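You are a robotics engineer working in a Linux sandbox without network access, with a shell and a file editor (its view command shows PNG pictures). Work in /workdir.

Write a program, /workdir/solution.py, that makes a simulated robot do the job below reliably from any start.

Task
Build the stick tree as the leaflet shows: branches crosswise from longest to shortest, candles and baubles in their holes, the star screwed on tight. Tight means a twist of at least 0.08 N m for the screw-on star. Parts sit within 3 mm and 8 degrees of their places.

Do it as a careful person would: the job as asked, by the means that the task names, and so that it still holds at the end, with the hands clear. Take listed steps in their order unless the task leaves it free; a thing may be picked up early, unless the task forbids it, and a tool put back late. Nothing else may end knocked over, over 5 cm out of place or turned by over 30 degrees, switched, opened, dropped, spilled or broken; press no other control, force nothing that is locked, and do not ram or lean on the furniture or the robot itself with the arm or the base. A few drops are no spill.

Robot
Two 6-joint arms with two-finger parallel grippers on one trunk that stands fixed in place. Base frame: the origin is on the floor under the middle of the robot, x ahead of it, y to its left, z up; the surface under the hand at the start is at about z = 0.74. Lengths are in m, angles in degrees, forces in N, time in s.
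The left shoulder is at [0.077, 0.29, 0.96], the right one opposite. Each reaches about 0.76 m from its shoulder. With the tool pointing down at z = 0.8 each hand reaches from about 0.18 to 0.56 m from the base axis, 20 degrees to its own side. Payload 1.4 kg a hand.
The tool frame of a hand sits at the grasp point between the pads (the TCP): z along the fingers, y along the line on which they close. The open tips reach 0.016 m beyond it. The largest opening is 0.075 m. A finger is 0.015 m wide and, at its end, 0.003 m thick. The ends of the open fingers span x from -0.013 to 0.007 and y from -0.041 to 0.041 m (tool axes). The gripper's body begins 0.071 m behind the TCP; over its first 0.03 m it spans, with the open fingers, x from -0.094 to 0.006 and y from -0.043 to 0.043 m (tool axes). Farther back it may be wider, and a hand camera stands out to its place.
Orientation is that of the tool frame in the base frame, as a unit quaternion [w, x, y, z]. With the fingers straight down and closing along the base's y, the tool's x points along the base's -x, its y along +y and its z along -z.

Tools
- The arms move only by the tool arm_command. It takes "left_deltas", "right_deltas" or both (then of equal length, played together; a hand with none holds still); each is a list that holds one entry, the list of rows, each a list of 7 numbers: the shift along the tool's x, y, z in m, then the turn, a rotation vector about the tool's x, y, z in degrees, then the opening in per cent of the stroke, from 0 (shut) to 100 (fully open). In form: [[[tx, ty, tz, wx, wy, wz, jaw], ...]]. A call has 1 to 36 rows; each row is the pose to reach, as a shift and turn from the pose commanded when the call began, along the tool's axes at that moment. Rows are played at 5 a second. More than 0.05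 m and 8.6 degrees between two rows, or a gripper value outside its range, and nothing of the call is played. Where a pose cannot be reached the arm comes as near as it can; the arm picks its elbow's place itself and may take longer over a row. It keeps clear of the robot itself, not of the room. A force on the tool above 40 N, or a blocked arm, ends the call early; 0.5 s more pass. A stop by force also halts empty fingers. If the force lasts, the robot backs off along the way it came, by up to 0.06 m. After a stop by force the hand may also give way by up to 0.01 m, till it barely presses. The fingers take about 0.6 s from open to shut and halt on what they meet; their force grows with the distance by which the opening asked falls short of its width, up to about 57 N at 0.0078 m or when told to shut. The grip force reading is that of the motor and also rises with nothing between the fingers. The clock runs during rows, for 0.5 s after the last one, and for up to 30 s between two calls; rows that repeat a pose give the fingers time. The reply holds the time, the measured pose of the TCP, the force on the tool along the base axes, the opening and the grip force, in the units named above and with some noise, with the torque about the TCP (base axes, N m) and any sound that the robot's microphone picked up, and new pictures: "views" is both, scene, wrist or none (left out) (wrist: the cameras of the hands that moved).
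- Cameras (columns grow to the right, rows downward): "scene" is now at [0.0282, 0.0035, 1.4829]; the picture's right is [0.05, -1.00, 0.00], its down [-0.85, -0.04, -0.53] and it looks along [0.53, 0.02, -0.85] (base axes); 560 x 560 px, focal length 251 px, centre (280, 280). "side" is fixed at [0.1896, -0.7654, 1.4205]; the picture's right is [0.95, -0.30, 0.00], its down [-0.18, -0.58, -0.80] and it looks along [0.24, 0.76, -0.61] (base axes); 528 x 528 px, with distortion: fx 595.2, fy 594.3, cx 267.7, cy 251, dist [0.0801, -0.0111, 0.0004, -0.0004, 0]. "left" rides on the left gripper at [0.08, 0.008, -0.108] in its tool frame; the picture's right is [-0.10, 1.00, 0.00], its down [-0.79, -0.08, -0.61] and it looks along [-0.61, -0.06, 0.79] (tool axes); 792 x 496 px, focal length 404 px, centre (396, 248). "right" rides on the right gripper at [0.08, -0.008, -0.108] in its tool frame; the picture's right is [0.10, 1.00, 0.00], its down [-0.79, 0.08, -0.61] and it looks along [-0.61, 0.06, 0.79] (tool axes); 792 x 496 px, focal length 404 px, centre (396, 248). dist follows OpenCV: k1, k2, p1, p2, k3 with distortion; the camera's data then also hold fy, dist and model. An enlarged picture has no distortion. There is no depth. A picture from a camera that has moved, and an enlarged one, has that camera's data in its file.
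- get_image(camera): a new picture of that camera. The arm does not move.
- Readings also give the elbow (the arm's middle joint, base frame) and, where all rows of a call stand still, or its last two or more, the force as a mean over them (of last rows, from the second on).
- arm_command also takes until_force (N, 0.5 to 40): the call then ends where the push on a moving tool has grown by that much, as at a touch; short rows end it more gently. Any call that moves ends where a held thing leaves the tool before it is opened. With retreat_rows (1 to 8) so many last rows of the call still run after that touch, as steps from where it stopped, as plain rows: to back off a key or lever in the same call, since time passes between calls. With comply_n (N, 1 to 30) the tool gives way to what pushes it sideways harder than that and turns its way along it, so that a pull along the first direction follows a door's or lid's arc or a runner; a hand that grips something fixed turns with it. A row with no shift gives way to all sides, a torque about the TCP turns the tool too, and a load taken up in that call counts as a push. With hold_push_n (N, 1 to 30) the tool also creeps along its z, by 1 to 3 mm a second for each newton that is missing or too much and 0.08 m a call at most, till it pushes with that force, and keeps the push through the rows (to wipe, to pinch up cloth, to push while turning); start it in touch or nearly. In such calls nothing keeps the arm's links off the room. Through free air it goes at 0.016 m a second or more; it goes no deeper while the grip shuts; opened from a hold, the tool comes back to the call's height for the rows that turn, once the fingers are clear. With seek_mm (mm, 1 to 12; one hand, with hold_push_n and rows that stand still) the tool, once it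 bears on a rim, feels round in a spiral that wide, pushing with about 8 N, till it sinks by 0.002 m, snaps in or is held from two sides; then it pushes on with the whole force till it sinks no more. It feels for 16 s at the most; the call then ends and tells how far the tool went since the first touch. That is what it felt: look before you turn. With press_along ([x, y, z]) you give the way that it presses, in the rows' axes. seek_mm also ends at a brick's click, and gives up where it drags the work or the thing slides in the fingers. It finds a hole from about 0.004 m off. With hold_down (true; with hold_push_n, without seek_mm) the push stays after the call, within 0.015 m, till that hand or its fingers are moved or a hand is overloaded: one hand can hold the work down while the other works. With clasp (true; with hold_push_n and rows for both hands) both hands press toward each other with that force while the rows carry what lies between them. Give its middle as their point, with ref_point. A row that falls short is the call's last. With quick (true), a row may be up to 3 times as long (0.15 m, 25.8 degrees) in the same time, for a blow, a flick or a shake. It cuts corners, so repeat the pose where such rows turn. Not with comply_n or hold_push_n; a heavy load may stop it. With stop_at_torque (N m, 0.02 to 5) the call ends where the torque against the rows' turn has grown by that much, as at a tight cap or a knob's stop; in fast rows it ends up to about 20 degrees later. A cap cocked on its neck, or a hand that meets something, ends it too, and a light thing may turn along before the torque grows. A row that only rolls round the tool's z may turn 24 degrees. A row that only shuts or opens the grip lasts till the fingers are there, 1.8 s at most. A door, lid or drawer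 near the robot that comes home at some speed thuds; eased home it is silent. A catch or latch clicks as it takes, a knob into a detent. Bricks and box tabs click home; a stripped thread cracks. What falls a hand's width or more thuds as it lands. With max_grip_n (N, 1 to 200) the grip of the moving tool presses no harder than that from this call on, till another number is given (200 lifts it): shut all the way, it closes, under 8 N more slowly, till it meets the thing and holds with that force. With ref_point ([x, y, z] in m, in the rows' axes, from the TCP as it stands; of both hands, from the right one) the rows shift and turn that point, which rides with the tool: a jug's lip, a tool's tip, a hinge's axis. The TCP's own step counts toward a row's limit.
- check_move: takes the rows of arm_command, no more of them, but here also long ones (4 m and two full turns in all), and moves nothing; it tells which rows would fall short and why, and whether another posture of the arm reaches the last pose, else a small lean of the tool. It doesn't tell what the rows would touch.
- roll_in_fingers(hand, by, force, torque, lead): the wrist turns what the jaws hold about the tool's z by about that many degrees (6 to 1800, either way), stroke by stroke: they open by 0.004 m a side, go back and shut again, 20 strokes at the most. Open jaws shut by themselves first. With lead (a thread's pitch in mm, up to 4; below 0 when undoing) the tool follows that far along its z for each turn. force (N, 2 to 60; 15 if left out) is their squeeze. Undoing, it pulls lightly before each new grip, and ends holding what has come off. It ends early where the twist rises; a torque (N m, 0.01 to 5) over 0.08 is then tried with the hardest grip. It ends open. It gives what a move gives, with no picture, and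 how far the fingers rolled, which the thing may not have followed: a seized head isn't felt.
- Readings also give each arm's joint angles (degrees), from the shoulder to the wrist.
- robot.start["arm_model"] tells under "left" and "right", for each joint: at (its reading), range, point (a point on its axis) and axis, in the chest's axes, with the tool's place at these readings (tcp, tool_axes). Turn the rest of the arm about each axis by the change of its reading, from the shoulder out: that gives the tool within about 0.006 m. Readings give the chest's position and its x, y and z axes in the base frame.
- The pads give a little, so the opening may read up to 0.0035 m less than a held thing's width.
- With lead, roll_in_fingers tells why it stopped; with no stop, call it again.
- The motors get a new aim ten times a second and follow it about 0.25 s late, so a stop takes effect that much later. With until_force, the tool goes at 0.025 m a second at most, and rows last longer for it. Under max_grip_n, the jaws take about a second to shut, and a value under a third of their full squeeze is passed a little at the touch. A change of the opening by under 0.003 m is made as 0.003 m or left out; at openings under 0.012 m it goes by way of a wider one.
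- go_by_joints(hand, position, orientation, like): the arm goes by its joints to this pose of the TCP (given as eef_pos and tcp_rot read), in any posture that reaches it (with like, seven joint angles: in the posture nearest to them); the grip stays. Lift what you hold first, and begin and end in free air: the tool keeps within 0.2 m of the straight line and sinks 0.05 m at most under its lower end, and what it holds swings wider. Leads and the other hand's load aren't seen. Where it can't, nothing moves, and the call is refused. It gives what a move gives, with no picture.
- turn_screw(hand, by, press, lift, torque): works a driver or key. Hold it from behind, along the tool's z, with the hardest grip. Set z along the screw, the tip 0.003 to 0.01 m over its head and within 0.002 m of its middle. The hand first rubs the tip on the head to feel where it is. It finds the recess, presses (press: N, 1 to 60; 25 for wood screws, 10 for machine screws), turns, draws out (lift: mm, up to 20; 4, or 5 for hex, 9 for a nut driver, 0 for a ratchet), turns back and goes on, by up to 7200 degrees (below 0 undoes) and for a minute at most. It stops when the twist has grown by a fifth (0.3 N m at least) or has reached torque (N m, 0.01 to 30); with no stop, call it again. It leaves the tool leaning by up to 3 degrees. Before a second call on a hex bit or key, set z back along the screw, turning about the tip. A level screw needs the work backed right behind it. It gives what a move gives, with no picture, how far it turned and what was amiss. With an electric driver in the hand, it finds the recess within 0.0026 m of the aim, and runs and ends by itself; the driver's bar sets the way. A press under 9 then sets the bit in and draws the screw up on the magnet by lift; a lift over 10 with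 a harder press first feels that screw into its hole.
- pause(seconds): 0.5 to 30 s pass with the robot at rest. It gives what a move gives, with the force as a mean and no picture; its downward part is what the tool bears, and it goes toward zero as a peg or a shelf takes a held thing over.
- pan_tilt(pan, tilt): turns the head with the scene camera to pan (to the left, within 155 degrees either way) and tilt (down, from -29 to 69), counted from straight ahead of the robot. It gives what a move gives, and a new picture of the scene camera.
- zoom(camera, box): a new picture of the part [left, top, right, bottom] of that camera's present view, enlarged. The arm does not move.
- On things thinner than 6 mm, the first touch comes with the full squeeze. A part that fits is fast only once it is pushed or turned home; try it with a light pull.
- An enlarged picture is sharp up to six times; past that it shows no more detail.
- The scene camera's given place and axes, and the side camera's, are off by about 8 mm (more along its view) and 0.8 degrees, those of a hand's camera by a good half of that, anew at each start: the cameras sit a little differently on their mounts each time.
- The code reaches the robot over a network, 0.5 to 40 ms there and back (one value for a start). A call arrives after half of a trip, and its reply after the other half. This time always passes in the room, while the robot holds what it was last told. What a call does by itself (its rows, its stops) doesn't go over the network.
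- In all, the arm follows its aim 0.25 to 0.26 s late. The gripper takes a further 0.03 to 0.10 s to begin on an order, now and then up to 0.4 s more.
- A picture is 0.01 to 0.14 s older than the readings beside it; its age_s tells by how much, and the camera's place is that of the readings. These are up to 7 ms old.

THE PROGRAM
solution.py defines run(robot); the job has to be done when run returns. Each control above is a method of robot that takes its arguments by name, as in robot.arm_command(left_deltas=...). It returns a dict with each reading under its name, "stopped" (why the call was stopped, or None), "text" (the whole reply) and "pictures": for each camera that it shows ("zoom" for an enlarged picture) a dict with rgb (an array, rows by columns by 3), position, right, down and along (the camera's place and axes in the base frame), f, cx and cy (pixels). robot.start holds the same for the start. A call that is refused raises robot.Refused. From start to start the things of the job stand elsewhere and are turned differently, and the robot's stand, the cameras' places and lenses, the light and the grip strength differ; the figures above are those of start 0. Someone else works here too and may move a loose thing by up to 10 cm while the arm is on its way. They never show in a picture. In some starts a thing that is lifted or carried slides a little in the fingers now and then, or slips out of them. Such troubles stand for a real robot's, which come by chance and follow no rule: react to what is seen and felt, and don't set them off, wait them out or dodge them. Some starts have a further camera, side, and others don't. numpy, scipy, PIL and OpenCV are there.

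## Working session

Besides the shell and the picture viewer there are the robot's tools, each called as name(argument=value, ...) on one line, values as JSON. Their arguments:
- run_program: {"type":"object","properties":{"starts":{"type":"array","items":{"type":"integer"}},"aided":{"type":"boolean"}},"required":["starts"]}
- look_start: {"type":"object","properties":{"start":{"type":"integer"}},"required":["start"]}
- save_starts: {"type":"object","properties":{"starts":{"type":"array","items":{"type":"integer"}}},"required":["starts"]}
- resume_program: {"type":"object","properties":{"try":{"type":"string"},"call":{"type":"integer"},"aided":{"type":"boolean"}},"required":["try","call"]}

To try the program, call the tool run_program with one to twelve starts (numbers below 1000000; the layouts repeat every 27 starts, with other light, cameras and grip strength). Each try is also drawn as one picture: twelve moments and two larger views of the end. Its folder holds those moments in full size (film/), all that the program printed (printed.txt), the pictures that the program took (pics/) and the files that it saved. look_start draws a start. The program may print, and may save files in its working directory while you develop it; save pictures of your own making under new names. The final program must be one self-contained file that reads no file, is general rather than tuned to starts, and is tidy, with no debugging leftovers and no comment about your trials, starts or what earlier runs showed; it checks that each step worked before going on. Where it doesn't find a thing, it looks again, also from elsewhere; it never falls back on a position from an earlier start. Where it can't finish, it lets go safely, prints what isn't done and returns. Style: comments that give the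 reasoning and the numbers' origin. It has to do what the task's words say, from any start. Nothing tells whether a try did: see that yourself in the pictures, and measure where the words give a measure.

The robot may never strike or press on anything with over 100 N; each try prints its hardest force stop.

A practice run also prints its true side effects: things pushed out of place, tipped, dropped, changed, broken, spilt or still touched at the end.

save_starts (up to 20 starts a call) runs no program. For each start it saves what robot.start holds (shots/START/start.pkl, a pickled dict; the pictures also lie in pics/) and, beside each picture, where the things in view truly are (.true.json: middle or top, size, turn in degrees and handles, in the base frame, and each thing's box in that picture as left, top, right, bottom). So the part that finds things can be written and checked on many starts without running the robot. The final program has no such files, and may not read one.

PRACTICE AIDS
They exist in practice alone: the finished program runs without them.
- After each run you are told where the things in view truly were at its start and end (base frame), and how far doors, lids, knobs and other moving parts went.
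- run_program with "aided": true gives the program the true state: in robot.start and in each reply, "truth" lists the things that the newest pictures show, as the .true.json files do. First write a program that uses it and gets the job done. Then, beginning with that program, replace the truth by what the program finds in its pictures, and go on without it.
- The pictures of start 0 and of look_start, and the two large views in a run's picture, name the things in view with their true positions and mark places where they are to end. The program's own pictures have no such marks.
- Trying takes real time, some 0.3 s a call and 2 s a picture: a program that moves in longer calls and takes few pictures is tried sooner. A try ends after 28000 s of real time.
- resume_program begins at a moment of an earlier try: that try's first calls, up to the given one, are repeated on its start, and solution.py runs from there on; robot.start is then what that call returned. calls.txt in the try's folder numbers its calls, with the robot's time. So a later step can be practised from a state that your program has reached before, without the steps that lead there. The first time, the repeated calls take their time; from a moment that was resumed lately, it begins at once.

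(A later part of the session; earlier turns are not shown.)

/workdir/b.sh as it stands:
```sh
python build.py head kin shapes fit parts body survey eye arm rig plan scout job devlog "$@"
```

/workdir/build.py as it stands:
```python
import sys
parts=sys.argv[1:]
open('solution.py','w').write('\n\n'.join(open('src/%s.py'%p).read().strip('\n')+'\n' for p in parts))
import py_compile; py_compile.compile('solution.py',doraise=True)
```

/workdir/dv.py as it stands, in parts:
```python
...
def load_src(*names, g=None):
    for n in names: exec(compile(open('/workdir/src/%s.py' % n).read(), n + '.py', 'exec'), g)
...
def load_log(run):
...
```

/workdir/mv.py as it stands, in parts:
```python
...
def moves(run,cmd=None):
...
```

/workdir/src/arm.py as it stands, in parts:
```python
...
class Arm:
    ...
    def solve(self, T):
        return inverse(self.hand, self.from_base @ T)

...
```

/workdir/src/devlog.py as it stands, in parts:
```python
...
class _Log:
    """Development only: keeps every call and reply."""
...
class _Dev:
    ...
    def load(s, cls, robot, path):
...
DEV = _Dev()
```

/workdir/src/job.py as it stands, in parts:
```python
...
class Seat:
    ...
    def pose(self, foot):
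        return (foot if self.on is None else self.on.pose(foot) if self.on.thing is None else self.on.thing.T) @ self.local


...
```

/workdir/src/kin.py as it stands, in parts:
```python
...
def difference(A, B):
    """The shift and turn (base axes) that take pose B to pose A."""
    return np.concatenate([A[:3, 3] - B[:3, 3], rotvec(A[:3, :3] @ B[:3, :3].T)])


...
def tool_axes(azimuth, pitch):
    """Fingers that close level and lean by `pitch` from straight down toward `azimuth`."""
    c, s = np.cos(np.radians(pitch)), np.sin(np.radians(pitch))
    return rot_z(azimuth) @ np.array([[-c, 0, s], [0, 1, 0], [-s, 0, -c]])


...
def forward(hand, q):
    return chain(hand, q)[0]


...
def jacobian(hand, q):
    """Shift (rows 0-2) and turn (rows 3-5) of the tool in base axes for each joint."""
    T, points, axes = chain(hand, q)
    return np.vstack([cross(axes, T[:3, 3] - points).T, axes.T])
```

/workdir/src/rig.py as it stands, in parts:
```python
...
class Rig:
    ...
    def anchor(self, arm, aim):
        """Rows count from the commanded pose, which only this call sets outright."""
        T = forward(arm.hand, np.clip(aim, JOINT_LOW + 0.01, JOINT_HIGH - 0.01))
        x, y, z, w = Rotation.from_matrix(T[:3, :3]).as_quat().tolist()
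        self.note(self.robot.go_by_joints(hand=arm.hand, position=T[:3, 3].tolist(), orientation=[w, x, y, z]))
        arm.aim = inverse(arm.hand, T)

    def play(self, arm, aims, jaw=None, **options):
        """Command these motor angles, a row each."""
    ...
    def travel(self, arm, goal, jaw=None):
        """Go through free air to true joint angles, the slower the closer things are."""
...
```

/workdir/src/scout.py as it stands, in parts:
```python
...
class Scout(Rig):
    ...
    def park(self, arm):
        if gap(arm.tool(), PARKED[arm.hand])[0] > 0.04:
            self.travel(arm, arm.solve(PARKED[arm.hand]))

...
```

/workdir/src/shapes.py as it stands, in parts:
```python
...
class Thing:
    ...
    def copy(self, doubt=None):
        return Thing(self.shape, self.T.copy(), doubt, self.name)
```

```bash
cd /workdir && cat > src/x5.py <<'EOF'
def run(robot):
    robot = DEV.log = _Log(robot)
    job = DEV.load(Job, robot, '/workdir/runs/010_start0/state_branch4_189.pkl')
    job.park(job.arms['right']); arm = job.arms['left']
    job.travel(arm, arm.solve(pose(tool_axes(-50, 45), (0.42, 0.25, 0.92))))
    rec = []; rng = np.random.default_rng(0); t = arm.read.copy()
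    D = np.radians([0.4, 1.1, 1.0, 0.9, 0.7, 0.9]); s = np.ones(6)
    def do(kind, aims, **kw):
        r = job.play(arm, aims, **kw); rec.append((kind, arm.aim.copy(), arm.read.copy(), r['time_s']))
    def go(kind, aim):
        job.anchor(arm, aim); rec.append((kind, arm.aim.copy(), arm.read.copy(), 0))
    for k in range(12):
        go('away', t - s * (D + 0.03)); go('joints', t + s * D)
    for k in range(6):
        go('joints again', t + s * D)
    for k in range(4):
        do('first', [t - s * (D + 0.03), t - s * (D + 0.03), t, t + s * D, t + s * D])
        for i in range(8): do('zero row', [t + s * D])
    for k in range(10):
        do('long hold', [t - s * (D + 0.03), t - s * (D + 0.03), t] + [t + s * D] * 14)
    for k in range(10):
        do('away', [t - s * (D + 0.03)] * 2); do('slow', [t + s * D], until_force=40)
    for k in range(10):
        do('away', [t - s * (D + 0.03)] * 2); do('one row', [t + s * D])
    _pk.dump(rec, open('rec.pkl', 'wb'))
EOF
sh b.sh x5
```

```text
(no output)
```

resume_program(try="010_start0", call=189)

```text
start 0: the program ran to its end; ended at 439 s after 117 calls; force stops 0; side effects: none; picture: runs/012_start0/film.png
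truly, at the start (base frame, m): square trunk rod middle [0.574, 0.075, 0.855], turned -90.0 degrees; tree branch middle [0.449, 0.262, 0.759], turned -90.0 degrees; tree branch middle [0.509, -0.262, 0.759], turned -90.0 degrees; tree branch middle [0.394, -0.296, 0.759], turned 101.0 degrees; tree branch middle [0.505, 0.351, 0.759], turned -88.0 degrees; tree branch middle [0.308, 0.357, 0.759], turned -131.0 degrees; tree branch middle [0.41, -0.091, 0.759], turned 5.0 degrees; tree branch middle [0.3, -0.312, 0.759], turned -50.0 degrees; tree branch middle [0.282, -0.012, 0.759], turned -54.0 degrees; wooden candle middle [0.572, 0.165, 0.783], turned -90.0 degrees; wooden candle middle [0.572, -0.165, 0.783], turned -90.0 degrees; wooden candle middle [0.572, 0.22, 0.783], turned -90.0 degrees; wooden candle middle [0.572, -0.22, 0.783], turned -90.0 degrees; wooden bauble middle [0.593, -0.043, 0.764], turned -40.0 degrees; wooden bauble middle [0.603, -0.222, 0.755], turned 79.0 degrees; wooden bauble middle [0.4, 0.227, 0.764], turned 155.0 degrees
truly, at the end (base frame, m): square trunk rod middle [0.449, -0.001, 0.875], turned -91.0 degrees; tree branch middle [0.449, 0.0, 0.819], turned -90.0 degrees; tree branch middle [0.449, -0.001, 0.839], turned 178.0 degrees; tree branch middle [0.449, 0.0, 0.859], turned 87.0 degrees; tree branch middle [0.449, -0.001, 0.879], turned 177.0 degrees; tree branch middle [0.308, 0.357, 0.759], turned -131.0 degrees; tree branch middle [0.41, -0.091, 0.759], turned 5.0 degrees; tree branch middle [0.3, -0.312, 0.759], turned -50.0 degrees; tree branch middle [0.282, -0.012, 0.759], turned -54.0 degrees; wooden candle middle [0.572, 0.165, 0.783], turned -90.0 degrees; wooden candle middle [0.572, -0.165, 0.783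], turned -90.0 degrees; wooden candle middle [0.572, 0.22, 0.783], turned -90.0 degrees; wooden candle middle [0.572, -0.22, 0.783], turned -90.0 degrees; wooden bauble middle [0.593, -0.043, 0.764], turned -40.0 degrees; wooden bauble middle [0.603, -0.222, 0.755], turned 79.0 degrees; wooden bauble middle [0.4, 0.227, 0.764], turned 155.0 degrees
```

```bash
cd /workdir && cat > t24.py <<'EOF'
from dv import *
load_src('head','kin',g=globals())
rec=pickle.load(open(sys.argv[1],'rb'))
for kind in dict.fromkeys(r[0] for r in rec):
    G=[r for r in rec if r[0]==kind]
    if kind=='away': continue
    E=np.array([difference(forward('left',r[2]),forward('left',r[1])) for r in G]); E[:,:3]*=1000; E[:,3:]=np.degrees(E[:,3:])
    print(kind,len(G),'mean',E.mean(0).round(2),'std',E.std(0).round(2),'lag',np.degrees(np.mean([r[1]-r[2] for r in G],0)).round(2))
for r in rec:
    if r[0] in('first','zero row','joints again'): print(r[0][:5],np.degrees(r[1]-r[2]).round(2),(forward('left',r[2])[:3,3]*1000).round(1))
EOF
python t24.py runs/012_start0/rec.pkl | head -36; sed -n 190,200p runs/012_start0/calls.txt
```

```text
joints 12 mean [-0.9  -4.65  0.98 -0.2  -1.73 -1.85] std [0.37 0.33 0.44 0.11 0.07 0.08] lag [0.36 0.8  1.23 1.36 1.11 1.31]
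joints again 6 mean [-2.67 -4.25  0.21 -0.15 -0.77 -1.28] std [0.05 0.   0.   0.   0.   0.  ] lag [0.42 0.72 0.97 0.56 0.65 0.75]
first 4 mean [-2.58 -3.75 -0.07 -0.14 -0.89 -1.13] std [0.47 0.66 0.82 0.08 0.1  0.03] lag [0.36 0.8  1.17 0.86 0.6  0.66]
zero row 32 mean [-2.95 -3.6  -0.39 -0.16 -0.76 -1.02] std [0.44 0.62 0.78 0.08 0.11 0.05] lag [0.34 0.8  1.21 0.82 0.56 0.56]
long hold 10 mean [-2.66 -3.69 -0.03 -0.15 -0.79 -1.03] std [0.54 0.62 1.23 0.08 0.08 0.13] lag [0.36 0.79 1.13 0.78 0.55 0.55]
slow 10 mean [-2.46 -4.39  1.11 -0.25 -1.26 -1.34] std [0.71 0.78 0.4  0.03 0.09 0.07] lag [0.37 1.04 1.3  1.05 0.83 0.76]
one row 10 mean [-1.84 -5.02  1.89 -0.2  -1.51 -1.51] std [0.78 0.99 0.68 0.09 0.12 0.08] lag [0.48 1.09 1.25 1.15 0.84 0.84]
joint [0.42 0.71 0.95 0.56 0.65 0.75] [413.4 259.7 925.4]
joint [0.42 0.73 0.97 0.56 0.65 0.75] [413.3 259.7 925.4]
joint [0.42 0.73 0.97 0.56 0.65 0.75] [413.3 259.7 925.4]
joint [0.42 0.73 0.97 0.56 0.65 0.75] [413.3 259.7 925.4]
joint [0.42 0.73 0.97 0.56 0.65 0.75] [413.3 259.7 925.4]
joint [0.42 0.71 0.95 0.56 0.65 0.75] [413.4 259.7 925.4]
first [0.28 0.65 1.11 0.76 0.57 0.76] [413.4 260.8 924.4]
zero  [0.23 0.57 1.04 0.62 0.64 0.72] [413.2 260.9 924.2]
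zero  [0.23 0.57 1.04 0.62 0.64 0.72] [413.2 260.9 924.2]
zero  [0.23 0.57 1.04 0.62 0.64 0.72] [413.2 260.9 924.2]
zero  [0.23 0.57 1.04 0.62 0.64 0.72] [413.2 260.9 924.2]
zero  [0.23 0.57 1.04 0.62 0.64 0.72] [413.2 260.9 924.2]
zero  [0.23 0.57 1.04 0.62 0.64 0.72] [413.2 260.9 924.2]
zero  [0.23 0.57 1.04 0.62 0.64 0.72] [413.2 260.9 924.2]
zero  [0.23 0.57 1.04 0.62 0.64 0.72] [413.2 260.9 924.2]
first [0.5  0.93 1.35 0.96 0.62 0.48] [412.7 259.1 925. ]
zero  [0.46 1.01 1.51 1.06 0.63 0.41] [412.3 259.3 924.7]
zero  [0.46 1.01 1.51 1.06 0.63 0.41] [412.3 259.3 924.7]
zero  [0.46 1.01 1.51 1.06 0.63 0.41] [412.3 259.3 924.7]
zero  [0.46 1.01 1.51 1.06 0.63 0.41] [412.3 259.3 924.7]
zero  [0.46 1.01 1.51 1.06 0.63 0.41] [412.3 259.3 924.7]
zero  [0.46 1.01 1.51 1.06 0.63 0.41] [412.3 259.3 924.7]
zero  [0.46 1.01 1.51 1.06 0.63 0.41] [412.3 259.3 924.7]
zero  [0.46 1.01 1.51 1.06 0.63 0.41] [412.3 259.3 924.7]
first [0.39 0.93 0.96 0.58 0.48 0.63] [413.6 260.3 926.5]
zero  [0.37 0.97 1.09 0.69 0.44 0.5 ] [413.3 260.5 926.1]
zero  [0.37 0.97 1.09 0.69 0.44 0.5 ] [413.3 260.5 926.1]
zero  [0.37 0.97 1.09 0.69 0.44 0.5 ] [413.3 260.5 926.1]
zero  [0.37 0.97 1.09 0.69 0.44 0.5 ] [413.3 260.5 926.1]
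190 299.2 s arm_command
191 300.0 s go_by_joints
192 300.7 s go_by_joints
193 301.5 s go_by_joints
194 302.2 s go_by_joints
195 303.0 s go_by_joints
196 303.7 s go_by_joints
197 304.5 s go_by_joints
198 305.2 s go_by_joints
199 306.0 s go_by_joints
200 306.8 s go_by_joints
```

```bash
cd /workdir && cat >> t24.py <<'EOF'
print()
for r in rec:
    if r[0] in('joints','away','slow'): print(r[0][:5],np.degrees(r[1]-r[2]).round(2),(forward('left',r[2])[:3,3]*1000).round(1))
L=load_log('012_start0'); print([e[3]['text'][:300] for e in L if e[1]=='go_by_joints'][3]); print([(e[3]['time_s']) for e in L if e[1]=='go_by_joints'])
EOF
python t24.py runs/012_start0/rec.pkl | tail -n +51 | grep -v away | head -50
```

```text
joint [0.31 0.69 1.13 1.14 1.18 1.39] [414.8 259.4 925.8]
joint [0.22 0.8  1.54 1.68 1.29 1.25] [414.6 259.6 925.1]
joint [0.4  0.84 1.16 1.4  1.01 1.22] [415.6 259.3 926.8]
joint [0.14 0.85 1.35 1.32 1.49 1.47] [414.4 259.6 926.1]
joint [0.47 0.86 1.37 1.51 0.93 1.2 ] [414.9 259.  925.8]
joint [0.24 0.8  1.25 1.4  1.19 1.36] [415.2 259.8 926.2]
joint [0.46 0.81 1.14 1.33 0.94 1.21] [415.4 259.1 926.5]
joint [0.51 0.72 1.   1.22 1.03 1.27] [415.6 258.6 926.7]
joint [0.46 0.82 1.25 1.43 0.94 1.21] [415.2 259.1 926.1]
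joint [0.31 0.73 1.11 1.24 1.12 1.35] [415.3 259.6 926.3]
joint [0.38 0.79 1.12 1.28 0.98 1.29] [415.4 259.5 926.5]
joint [0.38 0.86 1.31 1.4  1.2  1.51] [414.9 259.  926.2]
slow [0.4  1.15 1.49 1.16 0.8  0.76] [413.  259.4 926. ]
slow [0.45 0.87 0.99 0.81 0.84 0.75] [414.1 259.1 926.7]
slow [0.29 0.88 1.2  1.13 0.85 0.76] [414.3 260.1 926.1]
slow [0.41 0.93 0.98 0.88 0.8  0.75] [414.5 259.5 927.2]
slow [0.11 1.1  1.35 1.12 0.88 0.9 ] [413.8 261.1 926.5]
slow [0.19 1.08 1.47 1.08 0.92 0.99] [413.  260.5 925.7]
slow [0.38 0.88 1.06 0.71 0.84 0.87] [413.5 259.5 926.2]
slow [0.39 0.9  1.15 1.02 0.91 0.76] [414.1 259.3 926.4]
slow [0.61 1.24 1.55 1.26 0.69 0.54] [412.9 258.3 926.2]
slow [0.5  1.37 1.73 1.3  0.73 0.53] [412.2 258.8 926. ]
time_s: 302.2
left_eef_pos: [0.4146, 0.2596, 0.9251]
left_tcp_rot: [0.371, 0.39, 0.828, -0.158]
left_ft_force: [-3.1, -0.2, -1.0]
left_wrist_torque: [-0.05, -0.05, -0.06]
left_gripper_width: 0.0441
left_finger_force: 0.0
left_joint angles: [-5.5, -0.5, 0.0, 125.6, 22.0, 53.5, -44.7]
left_elbow: [0.0
[300.0, 300.7, 301.5, 302.2, 303.0, 303.7, 304.5, 305.2, 306.0, 306.8, 307.5, 308.3, 309.0, 309.8, 310.5, 311.3, 312.0, 312.8, 313.5, 314.3, 315.0, 315.8, 316.5, 317.3, 318.0, 318.7, 319.4, 320.1, 320.8, 321.6]
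```

```bash
cd /workdir && python mv.py 010_start0 88 89 90 91 114 116 183 2>&1 | cut -c1-200
```

```text
90 left before [-23.73  29.95  28.16 -20.58 -33.95 -61.  ] aim0-before [-0.11 -0.26  0.25 -0.4  -0.66 -0.12]
[[-0.   -1.51 -2.03 -2.22 -0.55 -0.06]
 [-0.   -1.69 -3.31 -3.27 -0.55 -0.06]
 [-0.   -1.85 -4.55 -4.31 -0.55 -1.03]
 [-0.   -1.99 -5.75 -5.34 -0.55 -0.19]
 [-0.   -2.1  -6.91 -6.35 -0.55 -0.19]
 [-0.   -2.19 -8.03 -7.35  0.44 -1.16]
 [-0.46 -1.16 -9.12 -8.33 -0.45 -0.31]
 [-0.46 -1.16 -9.12 -8.33 -0.45 -0.31]
 [-0.09 -1.16 -8.   -7.49 -0.45 -0.31]]
after [-0.2  -0.35 -9.25 -7.6   0.02 -0.13] [0.2, -0.5, -1.1] 145.9 [0.4487, 0.061, 0.974]
91 left before [-23.92  29.6   18.91 -28.19 -33.93 -61.13] aim0-before [ 0.11 -0.81  1.25  0.11 -0.47 -0.19]
[[  0.05  -1.48  -2.96  -3.35  -0.58   0.02]
 [  0.05  -1.64  -5.1   -5.57  -0.58   0.02]
 [  0.05  -0.6   -7.14  -7.75  -0.58  -0.93]
 [  0.05  -1.74  -9.07  -9.91   0.43  -0.08]
 [  0.05  -0.7  -10.91 -12.04  -0.46  -0.08]
 [  0.05  -0.7  -10.91 -12.04  -0.46  -0.08]
 [  0.05  -0.7   -9.79 -11.2   -0.46  -0.08]]
after [  0.13  -0.58 -10.23 -10.83  -0.08   0.16] [-2.4, 0.3, -0.7] 147.8 [0.45, 0.0613, 0.934]
116 right before [ 47.84  25.32  20.28 -26.21 -24.75 -43.03] aim0-before [ 0.02 -0.61  0.24 -0.55 -0.72 -0.38]
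[[ -0.13  -1.36  -1.83  -2.13  -0.17   0.01]
 [ -0.13  -1.63  -3.34  -3.48  -1.17  -0.71]
 [ -0.13  -1.88  -4.79  -4.83  -0.31  -0.1 ]
 [ -0.13  -2.09  -6.21  -6.16  -1.31  -0.82]
 [  0.3   -2.28  -7.58  -7.47  -0.46  -0.2 ]
 [ -0.03  -2.44  -8.91  -8.77  -1.45  -0.92]
 [ -0.03  -2.57 -10.21 -10.06  -0.6   -0.31]
 [ -0.03  -2.57 -10.21 -10.06  -0.6   -0.31]
 [ -0.03  -1.39  -9.16  -9.35  -0.6   -0.31]]
after [-0.12 -2.24 -9.23 -9.38 -0.8  -0.12] [-1.2, -1.5, -0.5] 192.5 [0.3896, -0.0037, 0.9804]
183 left before [-48.12  20.84  14.76 -33.26  22.44  40.23] aim0-before [ 0.07 -0.2   0.33 -0.65  0.26 -0.01]
[[ 0.16 -1.89 -2.03 -2.65  1.22  0.04]
 [-0.34 -2.09 -3.34 -3.86  1.31  0.04]
 [ 0.01 -2.26 -4.62 -5.06  1.41  0.04]
 [-0.49 -2.41 -5.87 -6.26  1.5   0.95]
 [-0.14 -2.53 -7.08 -7.44  1.59  0.15]
 [-0.64 -2.64 -8.27 -8.61  1.69  0.15]
 [-0.29 -1.23 -9.43 -9.78  1.78  0.15]
 [-0.29 -1.23 -9.43 -9.78  1.78  0.15]
 [-0.29 -1.23 -8.51 -8.92  0.89  0.15]]
after [-0.25 -0.46 -9.24 -8.75  0.6   0.1 ] [1.1, 0.3, -0.3] 287.9 [0.3833, -0.0053, 0.9754]
```

```bash
cd /workdir && cat > t25.py <<'EOF'
from mv import *
M=sum([moves(r) for r in sys.argv[1:]],[])
K=np.array([80,80,80,10,10,10.])
R=[]
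for m in M:
    if m['r']['stopped']: continue
    tau=K*(m['aims'][-1]-m['after']); J=jacobian(m['hand'],m['after']); W=np.linalg.solve(J.T,-tau); F=np.array(m['r'][m['hand']+'_ft_force'])
    R.append((np.linalg.norm(W[:3]),np.linalg.norm(F),np.linalg.norm(W[:3]-F),*np.degrees(m['after']),m['n']))
R=np.array(R); R=R[np.argsort(-R[:,1])]; print(R[:14].round(1)); R=R[np.argsort(-R[:,0])]; print(R[:8].round(1)); print(np.median(R[:,:3],0))
for r in sys.argv[1:]:
    for e in load_log(r):
        if e[3].get('stopped'): print(r,e[0],e[3]['stopped'],e[3].get('left_joint angles'),e[3].get('left_ft_force'),e[3].get('right_joint angles'),e[3].get('right_ft_force'))
L=load_log('010_start18'); print(L[-1][3]['text'][:900])
EOF
python t25.py 007_start9 007_start19 007_start23 007_start11 008_start0 010_start0 010_start18; tail -4 runs/010_start18/dev.txt
```

```text
[[  30.2    8.6   21.6   52.1   51.3   37.   -28.1  -29.6  -84.2   43. ]
 [  25.9    8.3   17.7  -64.5   53.    44.2  -14.5   26.4   92.2   23. ]
 [  27.4    8.1   19.4   29.6   42.5   34.9  -17.6    6.3   87.9   47. ]
 [  28.     7.5   20.5  -55.    49.3   33.3  -25.9   27.4   50.2   20. ]
 [  25.7    7.5   18.1  -30.9   46.2   33.5  -17.5   13.8  -67.9   17. ]
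 [  29.     7.4   21.7   33.2   40.7   34.9  -21.     2.8   39.3   30. ]
 [   1.2    7.2    8.2  -56.4   65.7   32.4  -76.9  -17.2  -16.1  134. ]
 [  22.2    6.9   15.4  -45.6   50.6   34.1   -9.8   22.3  -39.    20. ]
 [  22.     6.9   15.1   -3.4   39.8   25.8  -12.6   10.7   68.5   30. ]
 [  49.5    6.8   42.7   19.2   46.8   34.3  -19.8   17.8 -108.2   36. ]
 [  27.     6.6   20.5   42.7   46.6   29.   -37.1  -23.6  -26.1   44. ]
 [  15.1    6.6    8.5   56.9   46.6   29.4   -9.1  -34.  -104.2   47. ]
 [  17.9    6.5   11.5  -48.4   34.7   17.2  -13.5   -3.7   61.    21. ]
 [  17.1    6.5   10.7   34.4   36.7   17.5  -21.2    9.   -98.3   44. ]]
[[  49.5    6.8   42.7   19.2   46.8   34.3  -19.8   17.8 -108.2   36. ]
 [  31.8    6.2   25.7   56.2   47.5   35.3  -15.9  -27.7  -87.7   45. ]
 [  30.2    8.6   21.6   52.1   51.3   37.   -28.1  -29.6  -84.2   43. ]
 [  29.     7.4   21.7   33.2   40.7   34.9  -21.     2.8   39.3   30. ]
 [  28.     7.5   20.5  -55.    49.3   33.3  -25.9   27.4   50.2   20. ]
 [  27.4    8.1   19.4   29.6   42.5   34.9  -17.6    6.3   87.9   47. ]
 [  27.     6.6   20.5   42.7   46.6   29.   -37.1  -23.6  -26.1   44. ]
 [  25.9    8.3   17.7  -64.5   53.    44.2  -14.5   26.4   92.2   23. ]]
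[4.8411 1.9799 3.7643]
010_start0 194 stopped in row 4 (left hand): the force on the tool passed its limit at 40 N (the readings are from after the stop); the commanded pose is now the measured one [2.2, 5.0, 0.0, 161.8, -11.0, 116.0, 46.3] [-0.2, -0.1, 1.3] [-23.8, -0.6, 0.0, 100.8, 82.3, 89.3, -24.9] [-0.1, 0.4, 0.1]
time_s: 33.0
left_eef_pos: [0.4162, -0.1264, 0.8997]
left_tcp_rot: [0.367, -0.102, 0.923, 0.06]
left_ft_force: [-0.2, 1.3, 1.1]
left_wrist_torque: [-0.06, 0.03, -0.02]
left_gripper_width: 0.075
left_finger_force: 0.1
left_joint angles: [58.5, 70.2, 0.0, 16.9, 78.1, 131.6, 65.4]
left_elbow: [0.2001, 0.071, 1.05]
right_eef_pos: [0.2611, -0.4203, 0.9988]
right_tcp_rot: [-0.002, -0.004, 1.0, -0.002]
right_ft_force: [-1.9, 1.1, -1.7]
right_wrist_torque: [0.03, -0.02, 0.02]
right_gripper_width: 0.075
right_finger_force: 0.0
right_joint angles: [-25.9, 0.3, 0.0, 100.0, 79.7, 90.3, -26.3]
right_elbow: [0.079, -0.309, 1.224]
left joints allow a turn about the tool's z of: [0.0, -50.0]
chest position: [0.0, -0.0, 0.96]
chest axes: [[1.0, 0.0, 0.0], [0.0, 1.0, 0.0], [0.0, 0.0, 1.0]]
head pan, tilt: [0.0, 57.9]
[19] travel left 9 rows, miss [ 0.7 -2.3  7.8] [-0.28 -0.68  0.3  -0.02  0.46  0.45] None
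[20] calib left True unsure 0.7 moved (0.0012569148391545289, 0.09640008891947106)
[21] travel left 9 rows, miss [-0.4 -1.5 -4.3] [-0.09  0.5  -0.05 -0.26 -0.38 -0.38] None
[22] calib left True unsure 0.6 moved (0.0014442750588627427, 0.18041965965968282)
```

```bash
cd /workdir && cat > t26.py <<'EOF'
from mv import *
M=[m for m in sum([moves(r) for r in sys.argv[1:]],[]) if not m['r']['stopped']]
K=np.array([80,80,80,10,10,10.])
def est(J,tau,lam,w):
    S=np.diag([1,1,1,w,w,w]); A=S@J; return S@np.linalg.solve(A@A.T+lam**2*np.eye(6),A@-tau)
D=[(jacobian(m['hand'],m['after']),K*(m['aims'][-1]-m['after']),np.array(m['r'][m['hand']+'_ft_force']),np.array(m['r'][m['hand']+'_wrist_torque'])) for m in M]
def res(x): return np.concatenate([x[2]*est(J,t,x[0],x[1])[:3]-F for J,t,F,T in D])
r=optimize.least_squares(res,[0.05,1,1]); print(r.x,r.fun.std(),np.std([d[2] for d in D]))
def res2(x): 
    out=[]
    for J,t,F,T in D:
        A=J[:3]; out.append(x[1]*np.linalg.solve(A@A.T+x[0]**2*np.eye(3),A@-t)-F)
    return np.concatenate(out)
r2=optimize.least_squares(res2,[0.05,1]); print('3-dof',r2.x,r2.fun.std())
q=np.radians([-2.2,5,-71.8,-101,26,46.3]); J=jacobian('left',q)
print(max(np.linalg.norm(est(J,K*np.radians([.35,1.1,1.1,.85,.7,.7])*np.array(s),r.x[0],r.x[1])[:3]) for s in itertools.product((-1,1),repeat=6)))
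print(np.linalg.svd(J)[1])
EOF
python t26.py 007_start9 007_start19 007_start23 007_start11 008_start0 010_start0 010_start18; python mv.py 010_start0 192 194; python - <<'EOF'
import sys; sys.path.insert(0,'/workdir')
from dv import *
L=load_log('010_start0'); print([e for e in L if e[0]==194][0][3]['text'][:700])
EOF
ls runs/010_start0 runs/010_start0/film; cat runs/010_start0/printed.txt | tail
```

```text
[0.0419 0.6593 0.3167] 0.936625816637848 1.737135525900738
3-dof [0.1208 0.5861] 1.4246007342554494
13.451111664908746
[1.8934 1.3569 0.9848 0.2004 0.1251 0.0937]
192 left before [ -5.76 -10.76 -68.53 -81.04  27.32  50.75] aim0-before [ 0.21  0.28  0.14 -0.04  0.1  -0.26]
[[  0.87   3.3   -1.37  -3.89  -1.01  -1.39]
 [  1.41   5.29  -2.03  -6.87  -1.14  -2.04]
 [  1.95   7.39  -2.64  -9.89  -1.27  -2.69]
 [  2.48   9.6   -3.18 -12.96  -1.41  -3.33]
 [  3.01  11.9   -3.65 -16.05  -1.54  -3.96]
 [  3.01  11.9   -3.65 -16.05  -1.54  -3.96]
 [  2.66  10.49  -2.73 -15.19  -0.64  -3.16]]
after [  2.57  11.5   -2.86 -15.1   -0.86  -2.99] [1.2, 0.5, -2.4] 301.6 [0.2874, 0.3323, 0.7803]
194 left before [ -3.2    0.74 -71.39 -96.14  26.46  47.76] aim0-before [ 0.1  -1.01  0.12 -0.09  0.22 -0.17]
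[[ 1.11  3.54 -1.15 -4.45 -1.09 -1.71]
 [ 1.89  5.75 -1.56 -7.93 -1.45 -2.78]
 [ 1.89  5.75 -1.56 -7.93 -1.45 -2.78]
 [ 1.54  4.34 -0.64 -7.07 -0.56 -1.98]]
after [ 0.93  4.32 -0.32 -4.75 -0.41 -1.4 ] [-0.2, -0.1, 1.3] 302.9 [0.2886, 0.3354, 0.7691]
time_s: 302.9
left_eef_pos: [0.2886, 0.3354, 0.7691]
left_tcp_rot: [0.276, -0.401, 0.865, 0.117]
left_ft_force: [-0.2, -0.1, 1.3]
left_wrist_torque: [-0.09, -0.04, -0.03]
left_gripper_width: 0.036
left_finger_force: 0.0
left_joint angles: [2.2, 5.0, 0.0, 161.8, -11.0, 116.0, 46.3]
left_elbow: [0.1031, 0.2981, 1.2233]
right_eef_pos: [0.2535, -0.4032, 1.0009]
right_tcp_rot: [-0.018, -0.009, 1.0, 0.015]
right_ft_force: [-0.1, 0.4, 0.1]
right_wrist_torque: [-0.02, -0.04, -0.03]
right_gripper_width: 0.0441
right_finger_force: 0.0
right_joint angles: [-23.8, -0.6, 0.0, 100.8, 82.3, 89.3, -24.9]
right_elbow: [0.076, -0.3071, 1.2241]
left joints allow a turn about the tool's z of: [0.0, -70.0]
chest
runs/010_start0:
calls.txt
dev.txt
film
film.png
log.pkl
pics
printed.txt
solution.py
state_awake_44.pkl
state_branch1_97.pkl
state_branch2_123.pkl
state_branch3_165.pkl
state_branch4_189.pkl
state_rod_69.pkl

runs/010_start0/film:
00_0s.png
01_15s.png
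02_39s.png
03_60s.png
04_82s.png
05_101s.png
06_132s.png
07_161s.png
08_190s.png
09_226s.png
10_268s.png
11_303s.png
    ~~~~~~~~~^^^^^^^^^^^^^^^^^^^^^^^^^^^^^^^^^^^^^^^^^^^^^^^^^
  File "solution.py", line 1334, in line
    return self.glide(arm, path, **options)
           ~~~~~~~~~~^^^^^^^^^^^^^^^^^^^^^^
  File "solution.py", line 1299, in glide
    return self.play(arm, aims + aims[-1:] + rest, **options)
           ~~~~~~~~~^^^^^^^^^^^^^^^^^^^^^^^^^^^^^^^^^^^^^^^^^
  File "solution.py", line 1288, in play
    raise Trouble(reply["stopped"] or f"the {arm.hand} arm fell short")
<run_path>.Trouble: stopped in row 4 (left hand): the force on the tool passed its limit at 40 N (the readings are from after the stop); the commanded pose is now the measured one
```

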